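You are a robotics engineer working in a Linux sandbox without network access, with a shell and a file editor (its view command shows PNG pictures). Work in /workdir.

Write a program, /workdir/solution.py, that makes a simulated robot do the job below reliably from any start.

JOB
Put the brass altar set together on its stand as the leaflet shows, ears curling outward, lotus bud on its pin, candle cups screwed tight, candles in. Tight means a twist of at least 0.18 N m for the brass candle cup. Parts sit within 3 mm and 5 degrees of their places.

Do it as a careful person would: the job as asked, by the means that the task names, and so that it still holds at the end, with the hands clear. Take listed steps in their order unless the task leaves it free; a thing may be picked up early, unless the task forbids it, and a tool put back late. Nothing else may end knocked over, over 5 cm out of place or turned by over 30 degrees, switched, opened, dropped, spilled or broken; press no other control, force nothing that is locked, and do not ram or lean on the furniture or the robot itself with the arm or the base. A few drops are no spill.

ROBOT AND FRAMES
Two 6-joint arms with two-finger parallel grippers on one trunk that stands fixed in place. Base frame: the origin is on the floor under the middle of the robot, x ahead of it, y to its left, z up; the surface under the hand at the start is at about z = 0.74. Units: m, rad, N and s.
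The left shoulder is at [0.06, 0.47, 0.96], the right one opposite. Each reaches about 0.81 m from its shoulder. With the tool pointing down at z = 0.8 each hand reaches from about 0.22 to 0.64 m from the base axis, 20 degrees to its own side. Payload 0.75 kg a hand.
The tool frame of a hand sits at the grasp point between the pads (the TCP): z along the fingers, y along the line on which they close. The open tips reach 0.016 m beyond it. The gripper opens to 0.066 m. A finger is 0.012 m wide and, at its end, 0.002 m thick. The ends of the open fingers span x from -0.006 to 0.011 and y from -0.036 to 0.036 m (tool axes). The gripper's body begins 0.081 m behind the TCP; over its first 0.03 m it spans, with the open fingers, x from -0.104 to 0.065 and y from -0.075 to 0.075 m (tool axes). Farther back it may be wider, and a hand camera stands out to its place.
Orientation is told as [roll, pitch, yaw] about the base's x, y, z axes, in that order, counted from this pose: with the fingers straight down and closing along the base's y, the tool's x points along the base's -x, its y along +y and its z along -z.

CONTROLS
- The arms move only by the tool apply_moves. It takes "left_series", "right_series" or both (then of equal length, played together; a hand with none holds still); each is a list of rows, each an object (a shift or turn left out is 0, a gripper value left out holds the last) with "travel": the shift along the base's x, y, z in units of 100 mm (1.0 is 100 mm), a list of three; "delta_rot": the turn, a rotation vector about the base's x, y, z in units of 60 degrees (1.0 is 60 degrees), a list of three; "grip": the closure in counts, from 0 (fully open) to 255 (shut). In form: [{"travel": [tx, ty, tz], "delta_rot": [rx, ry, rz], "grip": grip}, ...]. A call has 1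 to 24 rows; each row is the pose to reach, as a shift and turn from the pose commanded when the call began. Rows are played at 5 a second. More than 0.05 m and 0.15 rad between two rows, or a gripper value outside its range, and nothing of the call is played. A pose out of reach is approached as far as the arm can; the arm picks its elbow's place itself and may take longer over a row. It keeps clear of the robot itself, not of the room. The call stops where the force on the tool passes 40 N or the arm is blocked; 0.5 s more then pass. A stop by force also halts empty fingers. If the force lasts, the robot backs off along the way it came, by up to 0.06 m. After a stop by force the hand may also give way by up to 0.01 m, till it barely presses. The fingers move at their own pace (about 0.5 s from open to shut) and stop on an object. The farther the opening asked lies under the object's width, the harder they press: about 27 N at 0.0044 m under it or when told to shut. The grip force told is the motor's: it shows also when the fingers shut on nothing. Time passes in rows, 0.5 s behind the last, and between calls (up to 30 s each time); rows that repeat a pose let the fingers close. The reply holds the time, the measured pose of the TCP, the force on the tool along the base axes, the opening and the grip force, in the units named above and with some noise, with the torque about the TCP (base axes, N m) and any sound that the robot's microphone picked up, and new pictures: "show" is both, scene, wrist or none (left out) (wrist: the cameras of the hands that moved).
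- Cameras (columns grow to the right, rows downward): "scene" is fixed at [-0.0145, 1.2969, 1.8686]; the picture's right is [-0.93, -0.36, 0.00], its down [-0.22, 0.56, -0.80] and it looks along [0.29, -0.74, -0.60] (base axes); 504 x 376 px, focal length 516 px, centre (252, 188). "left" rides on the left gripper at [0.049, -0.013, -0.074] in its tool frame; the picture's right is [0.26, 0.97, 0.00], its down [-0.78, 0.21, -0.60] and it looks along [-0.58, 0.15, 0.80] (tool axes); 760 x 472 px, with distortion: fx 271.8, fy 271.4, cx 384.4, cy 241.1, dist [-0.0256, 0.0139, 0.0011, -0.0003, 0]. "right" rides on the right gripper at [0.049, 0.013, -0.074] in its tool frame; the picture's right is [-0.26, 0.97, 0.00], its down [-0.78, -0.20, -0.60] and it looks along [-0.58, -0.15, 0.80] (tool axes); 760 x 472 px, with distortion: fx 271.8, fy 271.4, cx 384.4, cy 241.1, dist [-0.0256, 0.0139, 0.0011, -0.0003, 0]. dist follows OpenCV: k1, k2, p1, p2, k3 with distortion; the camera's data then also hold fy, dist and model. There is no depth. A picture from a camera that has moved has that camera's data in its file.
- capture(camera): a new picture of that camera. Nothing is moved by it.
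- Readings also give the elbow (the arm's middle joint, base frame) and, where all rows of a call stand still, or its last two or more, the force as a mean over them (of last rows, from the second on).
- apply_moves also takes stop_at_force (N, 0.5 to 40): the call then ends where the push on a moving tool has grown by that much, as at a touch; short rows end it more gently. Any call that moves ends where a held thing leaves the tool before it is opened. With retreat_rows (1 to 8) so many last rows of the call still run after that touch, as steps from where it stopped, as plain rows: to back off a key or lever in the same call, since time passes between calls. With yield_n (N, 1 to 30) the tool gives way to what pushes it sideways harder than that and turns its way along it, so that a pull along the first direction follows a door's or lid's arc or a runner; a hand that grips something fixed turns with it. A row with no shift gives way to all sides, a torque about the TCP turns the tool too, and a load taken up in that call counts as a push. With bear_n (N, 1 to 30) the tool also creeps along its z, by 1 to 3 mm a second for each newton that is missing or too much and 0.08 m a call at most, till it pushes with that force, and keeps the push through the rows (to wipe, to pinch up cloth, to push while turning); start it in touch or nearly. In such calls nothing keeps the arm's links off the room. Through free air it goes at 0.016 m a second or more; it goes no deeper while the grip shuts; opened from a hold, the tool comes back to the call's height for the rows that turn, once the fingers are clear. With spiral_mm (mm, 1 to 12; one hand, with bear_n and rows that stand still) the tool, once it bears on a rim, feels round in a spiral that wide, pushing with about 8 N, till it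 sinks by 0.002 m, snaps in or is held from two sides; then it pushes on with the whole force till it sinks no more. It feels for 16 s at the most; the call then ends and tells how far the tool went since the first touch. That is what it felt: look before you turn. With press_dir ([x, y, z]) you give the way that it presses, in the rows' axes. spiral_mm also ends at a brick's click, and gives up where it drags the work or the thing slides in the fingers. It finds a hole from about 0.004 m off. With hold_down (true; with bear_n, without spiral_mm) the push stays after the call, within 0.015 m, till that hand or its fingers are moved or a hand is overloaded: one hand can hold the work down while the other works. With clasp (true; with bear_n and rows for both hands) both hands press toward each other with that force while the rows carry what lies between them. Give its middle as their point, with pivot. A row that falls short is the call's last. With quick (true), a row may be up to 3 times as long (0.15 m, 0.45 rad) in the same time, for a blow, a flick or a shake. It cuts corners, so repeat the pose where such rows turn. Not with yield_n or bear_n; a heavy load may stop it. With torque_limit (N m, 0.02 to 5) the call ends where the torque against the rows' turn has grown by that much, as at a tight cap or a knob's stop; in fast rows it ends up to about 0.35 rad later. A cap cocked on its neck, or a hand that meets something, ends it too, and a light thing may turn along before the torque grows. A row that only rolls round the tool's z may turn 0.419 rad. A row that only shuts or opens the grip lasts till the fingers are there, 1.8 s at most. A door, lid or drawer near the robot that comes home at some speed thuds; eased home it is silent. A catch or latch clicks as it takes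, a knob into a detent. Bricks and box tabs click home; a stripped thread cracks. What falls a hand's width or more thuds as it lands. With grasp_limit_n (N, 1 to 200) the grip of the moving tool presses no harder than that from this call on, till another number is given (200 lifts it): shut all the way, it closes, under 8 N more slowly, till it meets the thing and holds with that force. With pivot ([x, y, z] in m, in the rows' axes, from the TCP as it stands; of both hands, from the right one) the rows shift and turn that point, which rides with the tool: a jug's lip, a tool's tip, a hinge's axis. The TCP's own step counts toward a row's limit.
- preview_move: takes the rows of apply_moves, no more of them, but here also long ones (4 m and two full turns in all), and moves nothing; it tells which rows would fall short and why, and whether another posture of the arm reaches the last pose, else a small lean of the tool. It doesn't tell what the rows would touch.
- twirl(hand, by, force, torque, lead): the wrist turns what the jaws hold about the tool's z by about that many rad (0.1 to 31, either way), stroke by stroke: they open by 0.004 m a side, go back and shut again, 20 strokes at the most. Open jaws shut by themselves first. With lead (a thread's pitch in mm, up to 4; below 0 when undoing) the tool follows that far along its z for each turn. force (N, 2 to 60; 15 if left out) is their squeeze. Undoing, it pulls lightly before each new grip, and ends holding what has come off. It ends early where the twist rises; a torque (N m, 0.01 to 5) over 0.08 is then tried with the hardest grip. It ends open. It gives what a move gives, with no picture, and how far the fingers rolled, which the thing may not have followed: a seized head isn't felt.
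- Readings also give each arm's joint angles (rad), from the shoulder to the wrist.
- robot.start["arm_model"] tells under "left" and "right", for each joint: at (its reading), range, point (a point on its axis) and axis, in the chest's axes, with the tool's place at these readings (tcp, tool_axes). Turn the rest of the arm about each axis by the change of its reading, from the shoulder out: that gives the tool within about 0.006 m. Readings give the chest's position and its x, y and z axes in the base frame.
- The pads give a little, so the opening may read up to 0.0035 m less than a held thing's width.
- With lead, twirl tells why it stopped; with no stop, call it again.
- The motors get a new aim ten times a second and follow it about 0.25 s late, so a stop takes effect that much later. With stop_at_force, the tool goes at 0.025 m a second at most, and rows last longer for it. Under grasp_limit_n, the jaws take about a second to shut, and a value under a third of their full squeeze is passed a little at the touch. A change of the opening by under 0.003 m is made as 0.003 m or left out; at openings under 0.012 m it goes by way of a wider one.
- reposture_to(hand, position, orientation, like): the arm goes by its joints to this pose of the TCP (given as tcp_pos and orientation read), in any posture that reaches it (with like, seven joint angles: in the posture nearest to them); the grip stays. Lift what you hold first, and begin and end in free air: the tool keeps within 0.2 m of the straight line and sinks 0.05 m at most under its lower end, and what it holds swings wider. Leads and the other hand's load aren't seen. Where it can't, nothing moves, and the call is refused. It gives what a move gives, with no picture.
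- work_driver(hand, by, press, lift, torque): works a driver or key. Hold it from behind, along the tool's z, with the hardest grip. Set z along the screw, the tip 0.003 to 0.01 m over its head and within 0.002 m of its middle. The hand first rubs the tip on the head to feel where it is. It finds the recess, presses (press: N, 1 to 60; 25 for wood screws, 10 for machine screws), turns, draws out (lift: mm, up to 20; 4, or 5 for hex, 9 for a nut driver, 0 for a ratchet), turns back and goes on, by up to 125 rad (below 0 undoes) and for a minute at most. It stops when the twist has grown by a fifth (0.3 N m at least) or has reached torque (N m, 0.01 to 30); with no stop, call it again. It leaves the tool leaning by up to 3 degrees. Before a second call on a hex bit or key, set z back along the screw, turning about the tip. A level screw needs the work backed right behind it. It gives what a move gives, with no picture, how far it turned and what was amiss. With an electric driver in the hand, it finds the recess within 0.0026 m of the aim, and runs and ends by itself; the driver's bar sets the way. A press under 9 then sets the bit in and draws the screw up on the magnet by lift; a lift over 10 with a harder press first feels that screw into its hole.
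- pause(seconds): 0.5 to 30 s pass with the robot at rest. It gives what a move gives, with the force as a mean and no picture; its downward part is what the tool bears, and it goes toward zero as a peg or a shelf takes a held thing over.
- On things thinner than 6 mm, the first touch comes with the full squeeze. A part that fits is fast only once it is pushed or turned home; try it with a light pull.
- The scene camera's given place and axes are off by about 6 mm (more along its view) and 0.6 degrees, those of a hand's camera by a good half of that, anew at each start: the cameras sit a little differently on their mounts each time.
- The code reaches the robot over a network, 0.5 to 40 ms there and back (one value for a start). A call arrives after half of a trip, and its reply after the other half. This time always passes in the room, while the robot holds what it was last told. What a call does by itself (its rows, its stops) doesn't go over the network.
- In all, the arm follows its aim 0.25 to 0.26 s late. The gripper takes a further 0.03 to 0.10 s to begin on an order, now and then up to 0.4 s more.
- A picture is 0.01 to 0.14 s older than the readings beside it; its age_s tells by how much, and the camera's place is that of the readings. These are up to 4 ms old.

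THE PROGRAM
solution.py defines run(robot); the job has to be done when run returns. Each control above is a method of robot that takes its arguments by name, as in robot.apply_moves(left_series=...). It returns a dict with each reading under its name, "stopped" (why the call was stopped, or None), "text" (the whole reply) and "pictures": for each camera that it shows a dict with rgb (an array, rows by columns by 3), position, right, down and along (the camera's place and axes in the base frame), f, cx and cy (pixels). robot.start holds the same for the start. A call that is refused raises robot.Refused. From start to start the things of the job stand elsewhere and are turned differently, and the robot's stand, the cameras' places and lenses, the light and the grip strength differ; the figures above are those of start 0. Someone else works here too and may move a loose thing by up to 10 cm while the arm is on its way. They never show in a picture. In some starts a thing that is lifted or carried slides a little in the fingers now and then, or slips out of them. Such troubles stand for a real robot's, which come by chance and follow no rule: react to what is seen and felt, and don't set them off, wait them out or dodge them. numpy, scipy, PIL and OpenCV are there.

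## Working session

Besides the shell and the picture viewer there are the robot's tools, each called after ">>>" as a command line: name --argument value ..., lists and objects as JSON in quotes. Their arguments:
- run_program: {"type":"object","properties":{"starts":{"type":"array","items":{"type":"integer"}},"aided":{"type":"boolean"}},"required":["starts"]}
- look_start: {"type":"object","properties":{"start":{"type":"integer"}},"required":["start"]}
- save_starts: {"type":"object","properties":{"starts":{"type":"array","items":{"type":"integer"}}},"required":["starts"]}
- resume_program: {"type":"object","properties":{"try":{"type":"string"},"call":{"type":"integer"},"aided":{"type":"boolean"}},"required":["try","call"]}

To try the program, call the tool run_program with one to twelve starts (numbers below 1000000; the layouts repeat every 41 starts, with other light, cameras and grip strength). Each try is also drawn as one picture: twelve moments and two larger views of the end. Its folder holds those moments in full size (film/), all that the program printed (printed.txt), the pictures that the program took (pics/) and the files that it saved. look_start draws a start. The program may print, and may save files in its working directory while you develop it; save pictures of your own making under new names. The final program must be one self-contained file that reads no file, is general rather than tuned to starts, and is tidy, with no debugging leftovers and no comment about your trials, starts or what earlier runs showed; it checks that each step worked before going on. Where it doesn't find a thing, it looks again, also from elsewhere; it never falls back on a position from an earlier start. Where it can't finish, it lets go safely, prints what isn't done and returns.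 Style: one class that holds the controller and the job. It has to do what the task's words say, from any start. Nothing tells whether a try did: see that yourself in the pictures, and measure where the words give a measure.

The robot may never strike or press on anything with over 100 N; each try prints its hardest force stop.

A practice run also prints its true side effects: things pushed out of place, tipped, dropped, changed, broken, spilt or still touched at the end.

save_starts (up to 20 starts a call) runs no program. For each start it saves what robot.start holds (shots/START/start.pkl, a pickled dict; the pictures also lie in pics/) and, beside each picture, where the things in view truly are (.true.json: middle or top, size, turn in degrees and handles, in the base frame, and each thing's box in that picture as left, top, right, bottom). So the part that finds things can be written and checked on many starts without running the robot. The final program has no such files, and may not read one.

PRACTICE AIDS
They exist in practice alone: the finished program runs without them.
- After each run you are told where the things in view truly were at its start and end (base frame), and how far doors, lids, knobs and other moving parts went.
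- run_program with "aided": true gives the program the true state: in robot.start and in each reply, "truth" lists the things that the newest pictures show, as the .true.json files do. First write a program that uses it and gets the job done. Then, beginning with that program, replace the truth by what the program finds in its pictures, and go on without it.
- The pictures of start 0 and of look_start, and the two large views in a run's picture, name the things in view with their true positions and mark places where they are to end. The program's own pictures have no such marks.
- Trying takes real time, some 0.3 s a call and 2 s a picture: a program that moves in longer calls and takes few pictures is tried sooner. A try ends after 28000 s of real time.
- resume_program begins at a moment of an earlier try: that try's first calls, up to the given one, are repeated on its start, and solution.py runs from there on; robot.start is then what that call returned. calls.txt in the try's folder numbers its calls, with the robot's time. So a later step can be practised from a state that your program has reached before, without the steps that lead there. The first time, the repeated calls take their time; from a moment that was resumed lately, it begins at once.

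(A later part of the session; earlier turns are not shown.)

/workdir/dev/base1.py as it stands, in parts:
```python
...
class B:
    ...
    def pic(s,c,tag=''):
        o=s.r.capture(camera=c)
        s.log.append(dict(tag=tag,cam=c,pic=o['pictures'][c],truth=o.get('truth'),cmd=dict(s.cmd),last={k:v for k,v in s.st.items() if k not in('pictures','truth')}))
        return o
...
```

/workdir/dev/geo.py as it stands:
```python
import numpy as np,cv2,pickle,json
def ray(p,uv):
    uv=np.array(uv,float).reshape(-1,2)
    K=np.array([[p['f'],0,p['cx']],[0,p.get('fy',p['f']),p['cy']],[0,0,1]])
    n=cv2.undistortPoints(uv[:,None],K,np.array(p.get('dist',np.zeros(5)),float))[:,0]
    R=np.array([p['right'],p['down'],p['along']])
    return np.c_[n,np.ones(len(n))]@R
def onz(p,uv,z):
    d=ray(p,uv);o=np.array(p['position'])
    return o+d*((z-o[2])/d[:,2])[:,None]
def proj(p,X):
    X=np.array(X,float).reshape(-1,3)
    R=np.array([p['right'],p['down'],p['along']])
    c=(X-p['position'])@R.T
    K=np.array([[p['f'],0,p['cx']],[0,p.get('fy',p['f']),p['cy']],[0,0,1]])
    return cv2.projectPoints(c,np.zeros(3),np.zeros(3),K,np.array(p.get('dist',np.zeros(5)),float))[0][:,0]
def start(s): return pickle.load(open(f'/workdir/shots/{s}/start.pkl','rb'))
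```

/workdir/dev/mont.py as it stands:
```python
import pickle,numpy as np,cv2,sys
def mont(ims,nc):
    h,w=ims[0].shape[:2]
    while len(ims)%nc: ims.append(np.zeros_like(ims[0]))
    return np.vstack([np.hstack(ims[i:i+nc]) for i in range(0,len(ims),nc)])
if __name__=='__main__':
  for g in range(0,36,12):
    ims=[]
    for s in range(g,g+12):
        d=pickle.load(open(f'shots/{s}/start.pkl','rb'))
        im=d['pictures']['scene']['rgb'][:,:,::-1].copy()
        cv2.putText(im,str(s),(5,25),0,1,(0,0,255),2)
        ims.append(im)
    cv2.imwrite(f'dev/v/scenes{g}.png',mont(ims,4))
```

View /workdir/dev/v/a.png

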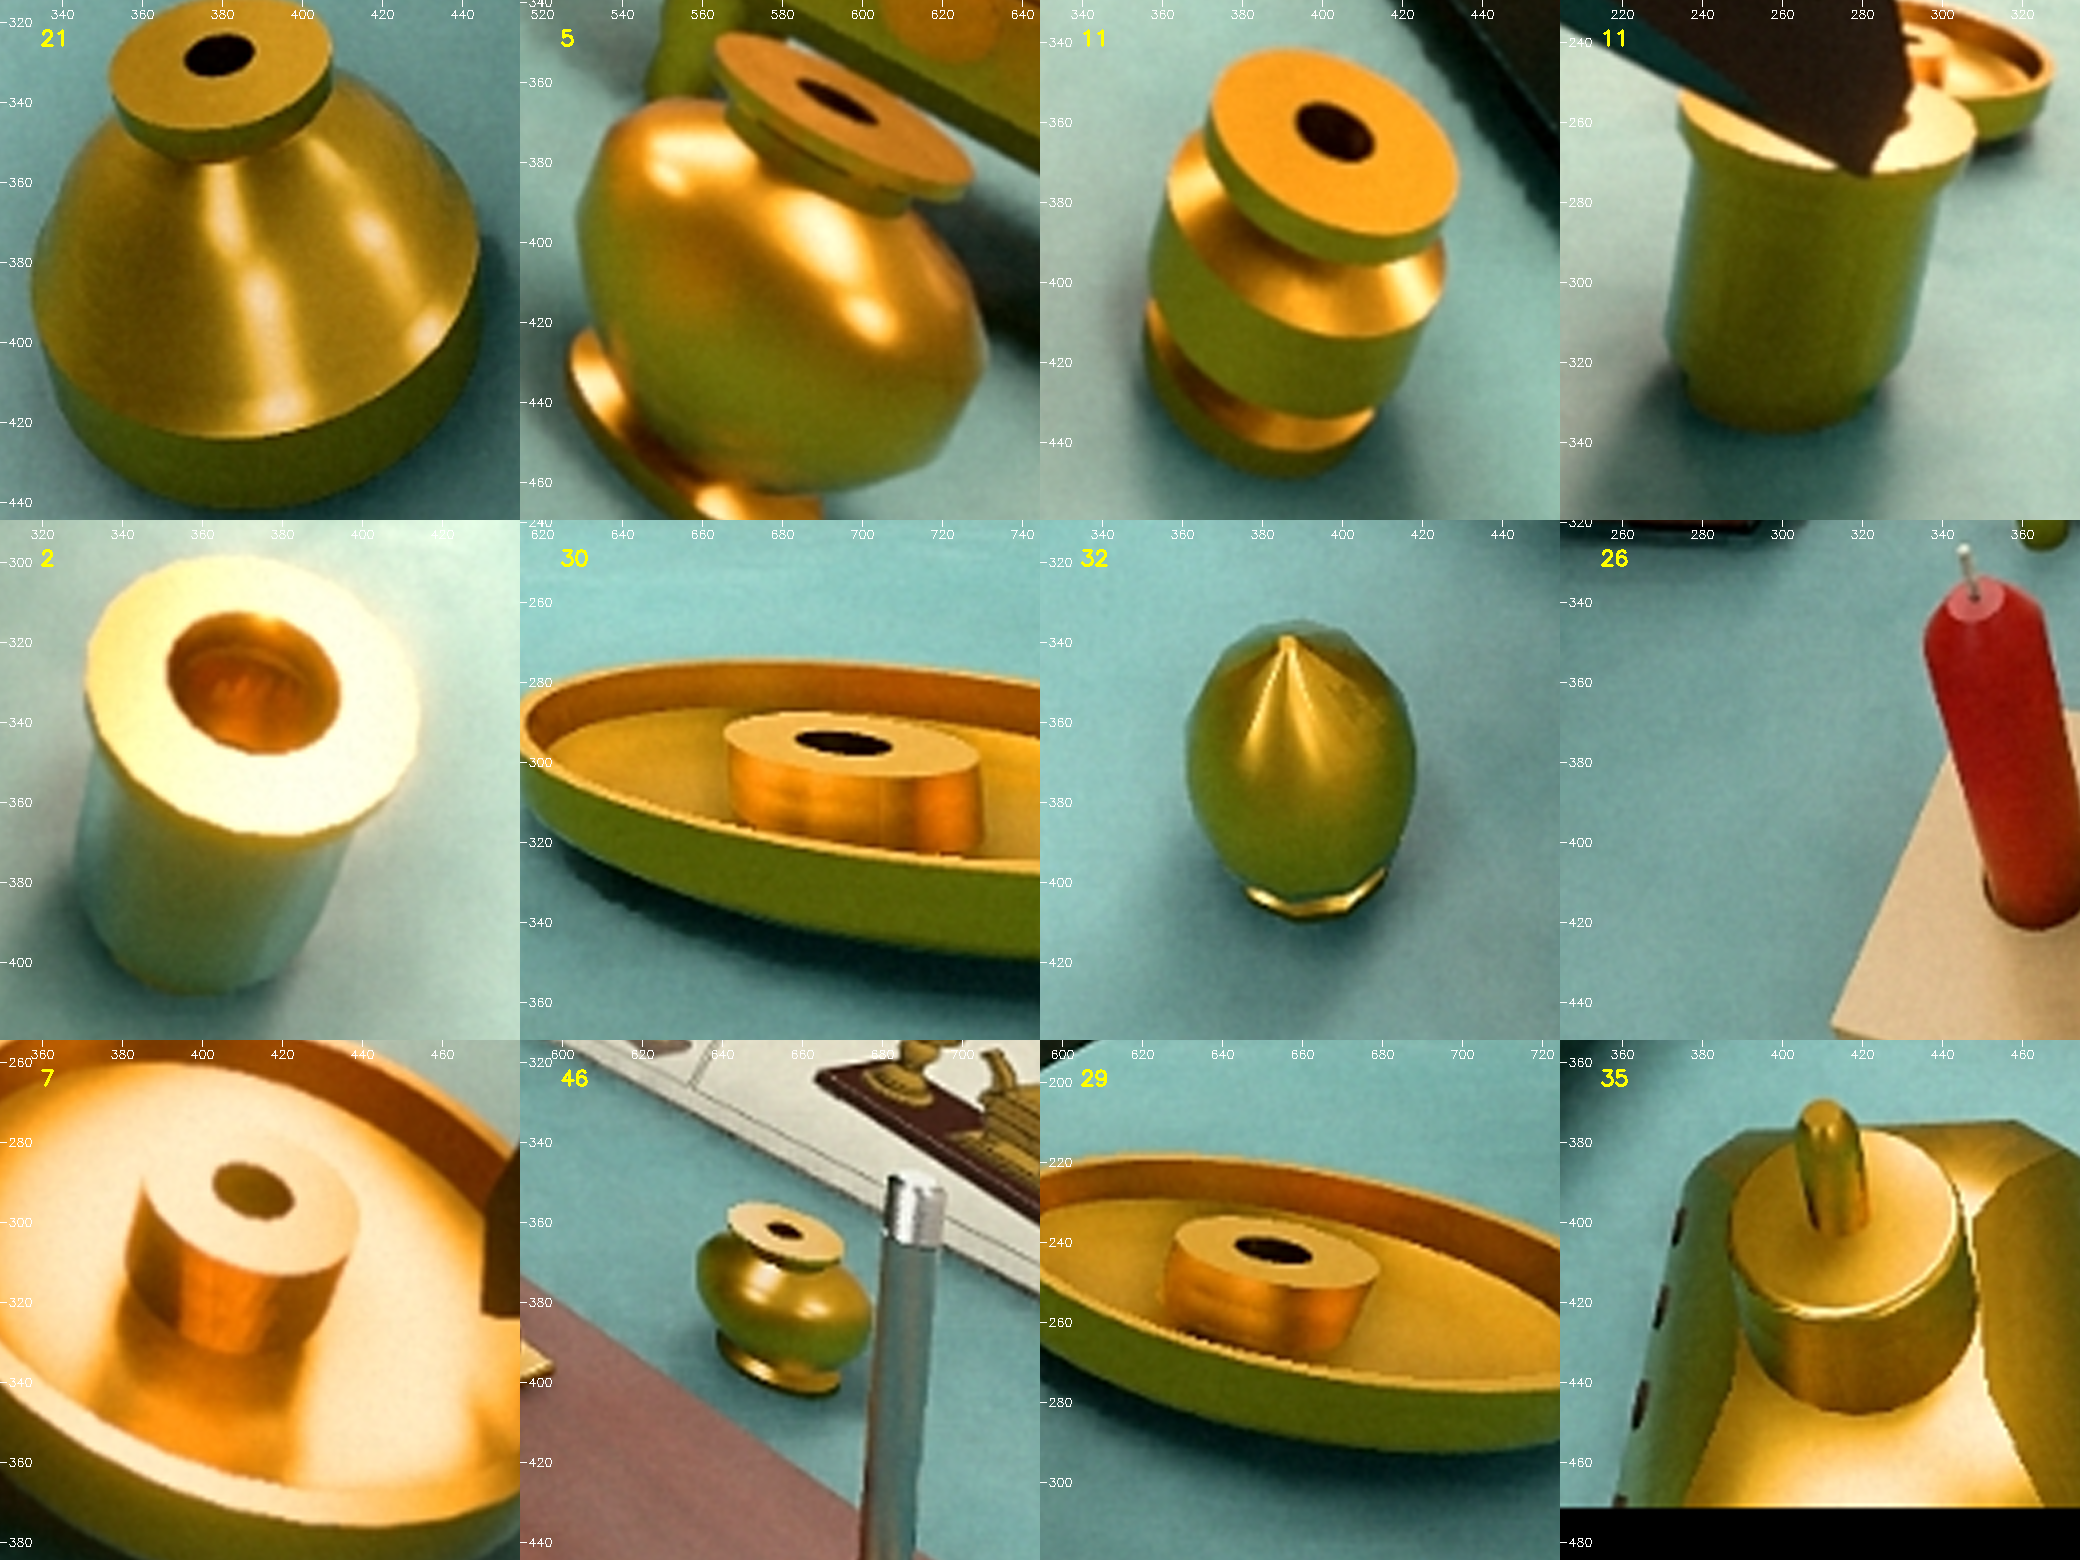

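```bash
cd /workdir/dev; cat > vis.py <<'E'
import numpy as np, cv2
from types import SimpleNamespace as NS
from scipy.spatial import ConvexHull
from scipy.spatial.transform import Rotation as Rot

def frame(p=(0,0,0),R=np.eye(3)):
    T=np.eye(4); T[:3,:3]=R; T[:3,3]=p; return T
def turn(v): return Rot.from_rotvec(v).as_matrix()
def upright(x,y,z,yaw=0.): return frame((x,y,z),turn([0,0,yaw]))
def carry(T,X): return np.asarray(X)@T[:3,:3].T+T[:3,3]
inv=np.linalg.inv
def ring(r,z,x=0,y=0,n=28):
    a=np.arange(n)*2*np.pi/n
    return np.c_[x+r*np.cos(a),y+r*np.sin(a),np.full(n,float(z))]
def lathe(prof,x=0,y=0,n=28): return np.vstack([ring(r,z,x,y,n) for r,z in prof])
def rect(a,b,z,x=0,y=0): return np.array([[x-a,y-b,z],[x+a,y-b,z],[x+a,y+b,z],[x-a,y+b,z]],float)
def block(lv,x=0,y=0): return np.vstack([rect(a,b,z,x,y) for a,b,z in lv])

def make_shape(solids,marks=()):
    V=[];planes=[];first=[];E=[];N1=[];N2=[];own=[];k=0
    for h,S in enumerate(solids):
        S=np.asarray(S,float)/1000; H=ConvexHull(S)
        first.append(sum(map(len,planes))); planes.append(H.equations[np.unique(H.equations.round(5),axis=0,return_index=True)[1]])
        i,c=np.nonzero(H.neighbors>np.arange(len(H.neighbors))[:,None]); j=H.neighbors[i,c]
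        a,b=H.equations[i,:3],H.equations[j,:3]; ok=(a*b).sum(1)<0.9999
        E.append(np.c_[H.simplices[i,(c+1)%3],H.simplices[i,(c+2)%3]][ok]+k); N1.append(a[ok]); N2.append(b[ok]); own.append(np.full(ok.sum(),h))
        V.append(S); k+=len(S)
    for M in marks:
        M=np.asarray(M,float)/1000; n=len(M); up=np.cross(M[1]-M[0],M[2]-M[1]); up/=np.linalg.norm(up)
        E.append(np.c_[np.arange(n),(np.arange(n)+1)%n]+k); N1.append(np.tile(up,(n,1))); N2.append(N1[-1]); own.append(np.full(n,-1)); V.append(M); k+=n
    s=NS(V=np.vstack(V),parts=V[:len(solids)],planes=np.vstack(planes),first=np.array(first),E=np.vstack(E),N1=np.vstack(N1),N2=np.vstack(N2),own=np.concatenate(own))
    s.sharp=((s.N1*s.N2).sum(1)<0.82)|(s.own<0)
    s.mid=(s.V.min(0)+s.V.max(0))/2; s.radius=np.linalg.norm(s.V-s.mid,axis=1).max()
    return s
def hidden(shape,X,eye):
    f0=X@shape.planes[:,:3].T+shape.planes[:,3]; f1=shape.planes[:,:3]@eye+shape.planes[:,3]
    with np.errstate(divide='ignore',invalid='ignore'): t=f0/(f0-f1)
    a=np.maximum.reduceat(np.where(f0>0,np.where(f1>0,2,t),0),shape.first,axis=1)
    b=np.minimum.reduceat(np.where((f0<=0)&(f1>0),t,1),shape.first,axis=1)
    return (a<b).any(1)
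def make_view(pic):
    R=np.array([pic['right'],pic['down'],pic['along']],float).T; R=Rot.from_matrix(R).as_matrix()
    return NS(rgb=pic['rgb'],T=frame(pic['position'],R),f=np.array([pic['f'],pic.get('fy',pic['f'])]),c=np.array([pic['cx'],pic['cy']]),dist=np.array(pic.get('dist',np.zeros(5)),float),
              log=cv2.GaussianBlur(np.log(pic['rgb'].astype(np.float32)+25),(0,0),0.7),free=np.ones(pic['rgb'].shape[:2],bool))
def pixels(v,C):
    x,y=(C[:,:2]/np.maximum(C[:,2:],1e-3)).T; k1,k2,p1,p2,_=v.dist; r=x*x+y*y; q=np.minimum(r,4); g=1+k1*q+k2*q*q
    return np.c_[x*g+2*p1*x*y*q/(r+1e-12)+p2*(q+2*x*x*q/(r+1e-12)),y*g+p1*(q+2*y*y*q/(r+1e-12))+2*p2*x*y*q/(r+1e-12)]*v.f+v.c
def project(v,X): return pixels(v,carry(inv(v.T),np.reshape(X,(-1,3))))
def rays(v,uv):
    K=np.array([[v.f[0],0,v.c[0]],[0,v.f[1],v.c[1]],[0,0,1]])
    n=cv2.undistortPoints(np.reshape(uv,(-1,1,2)).astype(float),K,v.dist)[:,0]
    return np.c_[n,np.ones(len(n))]@v.T[:3,:3].T
def on_level(v,uv,z):
    d=rays(v,uv); return v.T[:3,3]+d*((z-v.T[2,3])/d[:,2])[:,None]
def outline(v,shape,T,others=(),gap=3.):
    M=inv(v.T)@T; eye=inv(M)[:3,3]
    A,B=shape.V[shape.E[:,0]],shape.V[shape.E[:,1]]
    a,b=((eye-A)*shape.N1).sum(1)>0,((eye-A)*shape.N2).sum(1)>0
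    e=np.nonzero((a!=b)|(a&b&shape.sharp))[0]
    w=(A[e]+B[e])/2-eye; d=np.maximum(np.linalg.norm(w,axis=1),0.03)
    L=np.linalg.norm(np.cross(B[e]-A[e],w),axis=1)/d**2*v.f[0]/gap; cum=np.cumsum(L)
    s=np.arange(0.5,cum[-1] if len(e) else 0); i=np.searchsorted(cum,s); t=1-(cum[i]-s)/L[i]; e=e[i]
    X=A[e]+t[:,None]*(B[e]-A[e]); C=carry(M,X); uv=pixels(v,C); h,wd=v.free.shape
    ok=(C[:,2]>0.01)&(uv[:,0]>3)&(uv[:,0]<wd-4)&(uv[:,1]>3)&(uv[:,1]<h-4)
    ok[ok]=v.free[uv[ok,1].round().astype(int),uv[ok,0].round().astype(int)]
    out=shape.N1[e]+shape.N2[e]; out/=np.linalg.norm(out,axis=1)[:,None]+1e-9; Y=X+2e-4*out
    ok[ok]=~hidden(shape,Y[ok],eye)
    for S,U in others:
        K=inv(U)@T; Z=carry(K,Y); o=carry(K,eye); r=Z-o; 
        tt=np.clip(((S.mid-o)*r).sum(1)/(r*r).sum(1),0,1); m=ok&(np.linalg.norm(o+tt[:,None]*r-S.mid,axis=1)<S.radius)
        if m.any(): ok[m]=~hidden(S,Z[m],o)
    e,t,X,uv,out=e[ok],t[ok],X[ok],uv[ok],out[ok]
    D=B[e]-A[e]; tan=pixels(v,carry(M,X+D/np.linalg.norm(D,axis=1)[:,None]*1e-4))-uv
    n=np.c_[tan[:,1],-tan[:,0]]; n/=np.linalg.norm(n,axis=1)[:,None]+1e-12
    n*=np.where(((pixels(v,carry(M,X+1e-4*out))-uv)*n).sum(1)<0,-1,1)[:,None]
    return NS(X=X,uv=uv,n=n,e=e,t=t,limb=a[e]!=b[e],own=shape.own[e])
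def sample(img,P): return cv2.remap(img,P[...,0].astype(np.float32),P[...,1].astype(np.float32),cv2.INTER_LINEAR,borderMode=cv2.BORDER_REPLICATE)
def edge_profile(v,o,reach):
    s=np.arange(-reach,reach+.01,0.5); P=o.uv[:,None]+s[None,:,None]*o.n[:,None]
    tan=np.c_[-o.n[:,1],o.n[:,0]][:,None]; n=o.n[:,None]
    g=sum(sample(v.log,P+0.7*n+k*tan)-sample(v.log,P-0.7*n+k*tan) for k in(-1,0,1))/3
    m=g.mean(2,keepdims=True); g=np.sqrt(m[...,0]**2+3*((g-m)**2).sum(2))
    g*=sample(v.free.astype(np.float32),P)>0.99
    return s,g
def pull(s,g,at,sigma):
    """peak of the profile most likely to be the edge expected at `at`"""
    peak=np.zeros_like(g,bool); peak[:,1:-1]=(g[:,1:-1]>=g[:,:-2])&(g[:,1:-1]>g[:,2:])&(g[:,:-2]>0)&(g[:,2:]>0)
    d=np.zeros_like(g); d[:,1:-1]=np.clip(0.5*(g[:,:-2]-g[:,2:])/np.minimum(g[:,:-2]-2*g[:,1:-1]+g[:,2:],-1e-6),-.5,.5)*0.5
    off=s+d-at[:,None]; w=peak*(g*g/(g*g+0.15**2))**2*np.exp(-0.5*(off/sigma)**2); tot=w.sum(1)
    return (w*off).sum(1)/(tot+1e-9),tot/(tot+0.25)
def pix_jac(v,Xw,n):
    Rc=v.T[:3,:3]; C=(Xw-v.T[:3,3])@Rc; a=n*v.f/C[:,2:]
    return np.c_[a,-(a*C[:,:2]).sum(1)/C[:,2]]@Rc.T
def nudge(T,d,about):
    R=turn(d[3:]); return frame(R@(T[:3,3]-about)+about+d[:3],R@T[:3,:3])
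def silhouette(v,shape,T,img=None,val=1):
    if img is None: img=np.zeros(v.free.shape,np.uint8)
    M=inv(v.T)@T
    for P in shape.parts:
        C=carry(M,P)
        if C[:,2].min()<0.004:
            F,K=C[C[:,2]>=0.004],C[C[:,2]<0.004]
            if not len(F): continue
            t=(F[:,None,2:]-0.004)/(F[:,None,2:]-K[None,:,2:]); C=np.vstack([F,(F[:,None]+t*(K[None]-F[:,None])).reshape(-1,3)])
        N=C[:,:2]/C[:,2:]; H=N[cv2.convexHull(N.astype(np.float32),returnPoints=False)[:,0]]
        H=(H[:,None]+np.linspace(0,1,8,endpoint=False)[:,None]*(np.roll(H,-1,0)-H)[:,None]).reshape(-1,2)
        cv2.fillPoly(img,[(np.clip(pixels(v,np.c_[H,np.ones(len(H))]),-2e4,2e4)*16).round().astype(np.int32)],val,shift=4)
    return img
def draw(v,items,k=2,roi=None,flip=True,img=None):
    x0,y0,w,h=roi or (0,0,*v.rgb.shape[1::-1])
    M=np.array([[k,0,-k*x0+(k-1)/2],[0,k,-k*y0+(k-1)/2]],float)
    im=cv2.warpAffine(np.ascontiguousarray((v.rgb if img is None else img)[:,:,::-1]),M,(int(w*k),int(h*k)),flags=cv2.INTER_CUBIC)
    for i,(S,T) in enumerate(items):
        o=outline(v,S,T,items[:i]+items[i+1:],gap=4/k)
        for p in ((o.uv-[x0,y0])*k+(k-1)/2): cv2.circle(im,tuple((p*16).round().astype(int)),12,(255,0,255),-1,cv2.LINE_AA,4)
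    return np.ascontiguousarray(im[::-1,::-1]) if flip else im
E
cat > models.py <<'E'
from vis import *
P0=dict(
 stand=dict(a=185,b=65,z0=4,z1=20,rod=130,fr=32,fr2=26,fz0=22,fz=28,rr=3,top=161,pa=47,pb=38,pz=23,qa=42,qb=33,qz=31,ha=27,hb=16,hr=5.3),
 bell=dict(r0=23,z0=8,r1=17,z1=18,r2=8,z2=26,r3=10,z3=27,h=30,hole=3.4),
 vase=dict(r0=11.5,z0=2.5,r1=8,z1=6,r2=14,z2=14,r3=17,z3=22,z4=28,r5=13,z5=35,r6=8,z6=39,r7=11,z7=43,h=45,hole=3.4),
 neck=dict(r0=10,z0=3,r1=7,z1=5,r2=12,z2=9,z3=16,r4=7,z4=20,r5=10,z5=21.5,h=24,hole=3.4),
 cup=dict(r0=10,z0=4,r1=12,z1=6,z2=29,r3=14.5,z3=32.5,h=34,hole=7.2),
 pan=dict(r0=10,r1=29,z1=7,z2=15,ri=27,zf=8,rh=9,h=15,hole=3.4),
 bud=dict(r0=9,z0=2,r1=7,z1=4,r2=12,z2=10,r3=13.5,z3=17,r4=11,z4=25,r5=6,z5=32,h=37),
 candle=dict(r=6.5,z1=53,r2=2.5,z2=58,h=63),
 holder=dict(a=100,b=22,h=20,s0=38,s1=82,sa=4,sb=7,c0=-38,c1=-82),
)
def build(name,p):
    p=NS(**p)
    if name=='stand':
        S=[block([(p.a,p.b,p.z0),(p.a,p.b,p.z1)]),block([(p.pa,p.pb,p.z1),(p.pa,p.pb,p.pz)]),block([(p.qa,p.qb,p.pz),(p.qa,p.qb,p.qz)])]
        for x in(-p.rod,p.rod): S+=[lathe([(p.fr,p.z1),(p.fr,p.fz0),(p.fr2,p.fz)],x),lathe([(p.rr,p.fz),(p.rr,p.top)],x,n=16)]
        return S,[ring(p.hr,p.qz,i*p.ha,j*p.hb,16) for i in(-1,1) for j in(-1,1)]
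    if name=='bell': return [lathe([(p.r0,0),(p.r0,p.z0),(p.r1,p.z1),(p.r2,p.z2)]),lathe([(p.r2-.5,p.z2-.5),(p.r3,p.z3),(p.r3,p.h)])],[ring(p.hole,p.h,n=16)]
    if name=='vase': return [lathe([(p.r0,0),(p.r0,p.z0),(p.r1,p.z1)]),lathe([(p.r1,p.z1),(p.r2,p.z2),(p.r3,p.z3),(p.r3,p.z4),(p.r5,p.z5),(p.r6,p.z6)]),lathe([(p.r6,p.z6),(p.r7,p.z7),(p.r7,p.h)])],[ring(p.hole,p.h,n=16)]
    if name=='neck': return [lathe([(p.r0,0),(p.r0,p.z0),(p.r1,p.z1)]),lathe([(p.r1,p.z1),(p.r2,p.z2),(p.r2,p.z3),(p.r4,p.z4)]),lathe([(p.r4,p.z4),(p.r5,p.z5),(p.r5,p.h)])],[ring(p.hole,p.h,n=16)]
    if name=='cup': return [lathe([(p.r0,0),(p.r0,p.z1)]),lathe([(p.r0,p.z0),(p.r1,p.z1),(p.r1,p.z2)]),lathe([(p.r1,p.z2),(p.r3,p.z3),(p.r3,p.h)])],[ring(p.hole,p.h,n=20)]
    if name=='pan': return [lathe([(p.r0,0),(p.r1,p.z1),(p.r1,p.z2)],n=40)],[ring(p.ri,p.z2,n=40),ring(p.rh,max(p.h,p.z2-.1)),ring(p.hole,max(p.h,p.z2-.1),n=16)]
    if name=='bud': return [lathe([(p.r0,0),(p.r0,p.z0),(p.r1,p.z1)]),lathe([(p.r1,p.z1),(p.r2,p.z2),(p.r3,p.z3),(p.r4,p.z4),(p.r5,p.z5),(.5,p.h)])],[]
    if name=='candle': return [lathe([(p.r,0),(p.r,p.z1),(p.r2,p.z2)],n=20)],[]
    if name=='holder': return [block([(p.a,p.b,0),(p.a,p.b,p.h)])],[rect(p.sa,p.sb,p.h,x) for x in(p.s0,p.s1)]
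NAMES={'rosewood altar stand':'stand','brass bell piece':'bell','brass vase piece':'vase','brass neck piece':'neck','brass candle cup':'cup','brass drip pan':'pan','brass lotus bud':'bud','red altar candle':'candle','pine holder':'holder','brass censer pot':'pot','brass censer lid':'lid','brass censer ear':'ear'}
def truth_things(L):
    seen=[]
    for l in L:
        for t in l['truth'] or []:
            if t['name'] in NAMES and not any(u['name']==t['name'] and np.linalg.norm(np.subtract(u['centre'],t['centre']))<0.01 for u in seen): seen.append(t)
    return seen
E
cat > t1.py <<'E'
from models import *
import pickle,sys
from mont import mont
L=pickle.load(open('../runs/005_start0/log.pkl','rb'))
SH={k:make_shape(*build(k,p)) for k,p in P0.items()}
items=[(SH[NAMES[t['name']]],upright(*t['centre'][:2],t['foot_top_z'][0],np.radians(t['yaw']))) for t in truth_things(L) if NAMES[t['name']] in SH]
cv2.imwrite('v/a.png',mont([draw(make_view(L[i]['pic']),items,1) for i in (3,12,15,25,31,43)],3))
E
python3 t1.py
```

```text
(no output)
```

View /workdir/dev/v/a.png

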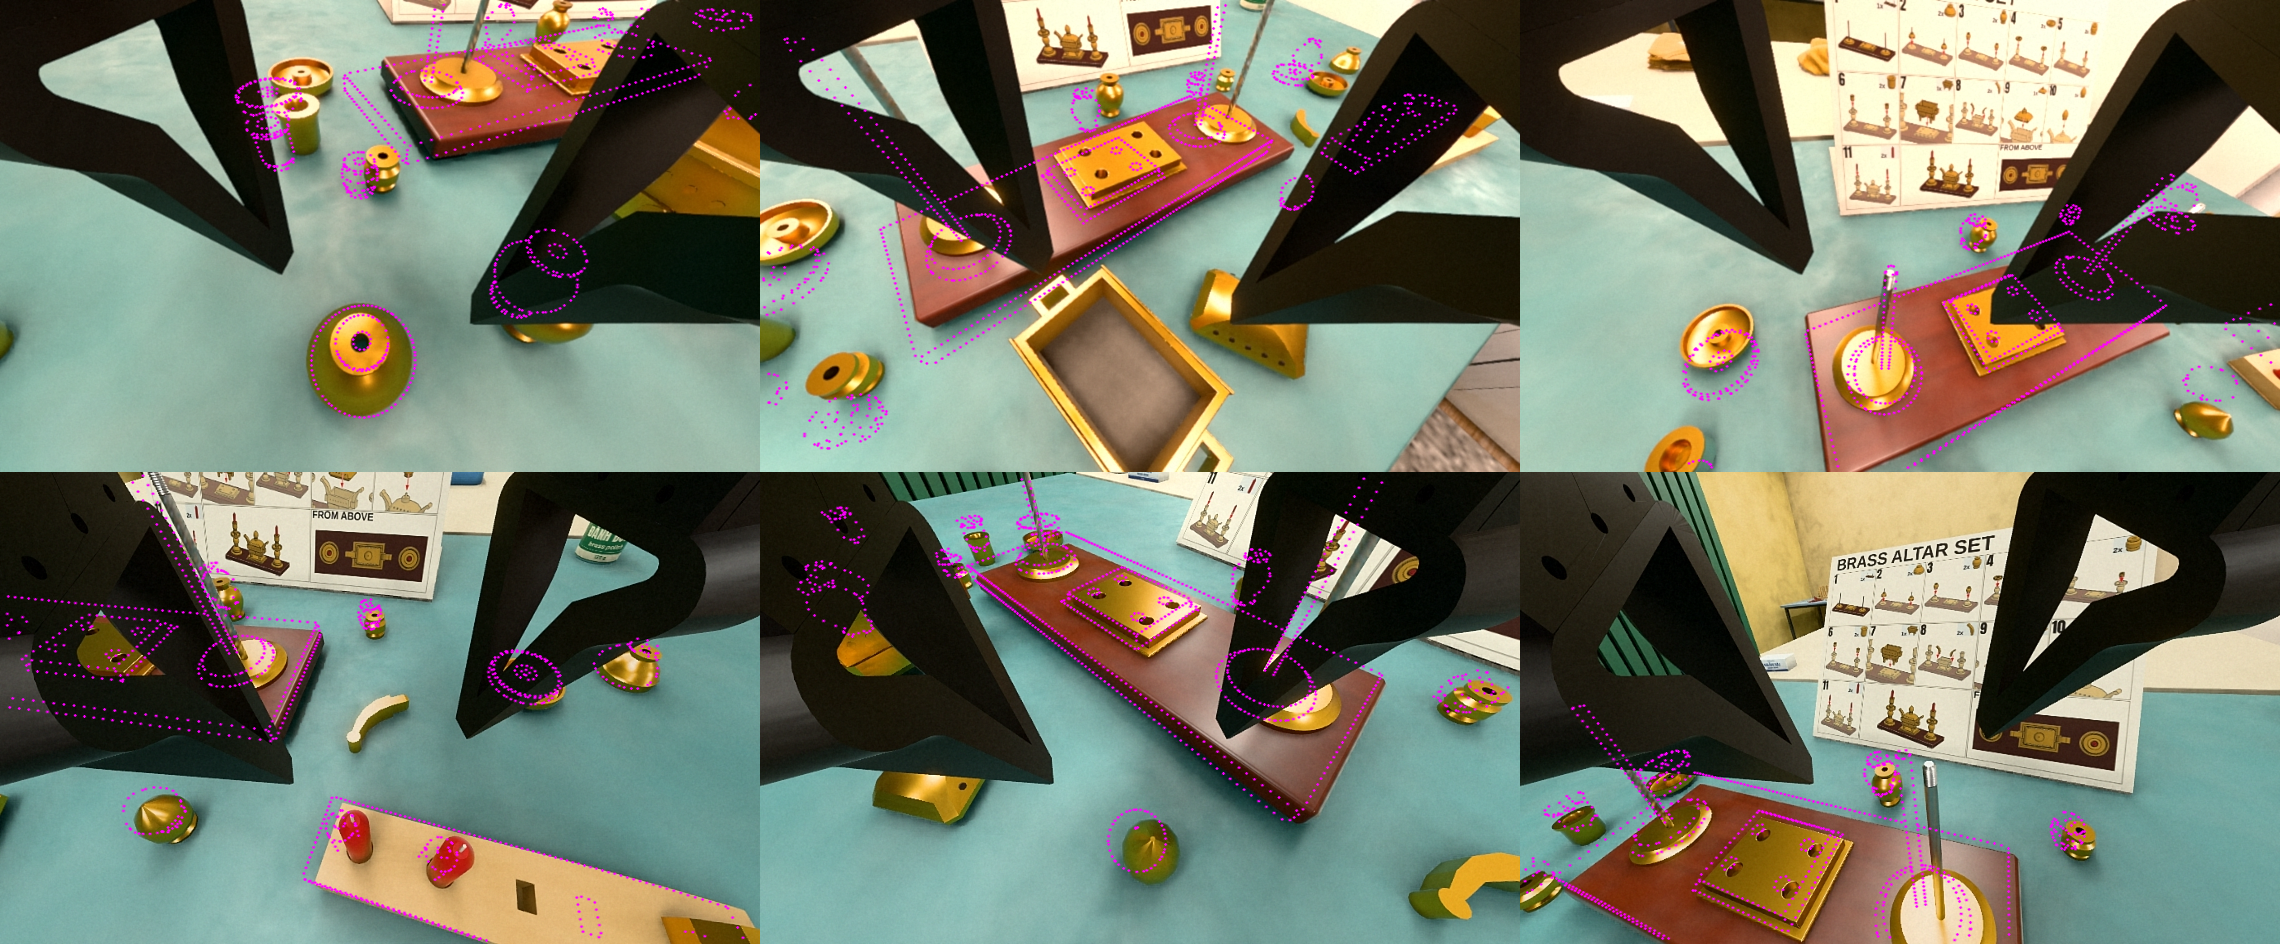

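```bash
cd /workdir/dev; python3 -c "
from geo import *
from mont import mont
ims=[]
for s in range(2,20):
    d=start(s)
    for c in('left','right'):
        im=cv2.resize(d['pictures'][c]['rgb'][::-1,::-1,::-1],None,fx=.45,fy=.45,interpolation=cv2.INTER_AREA)
        cv2.putText(im,f'{s}{c[0]}',(5,20),0,.6,(0,255,255),2); ims.append(im)
cv2.imwrite('v/a.png',mont(ims,6))
"
```

```text
(no output)
```

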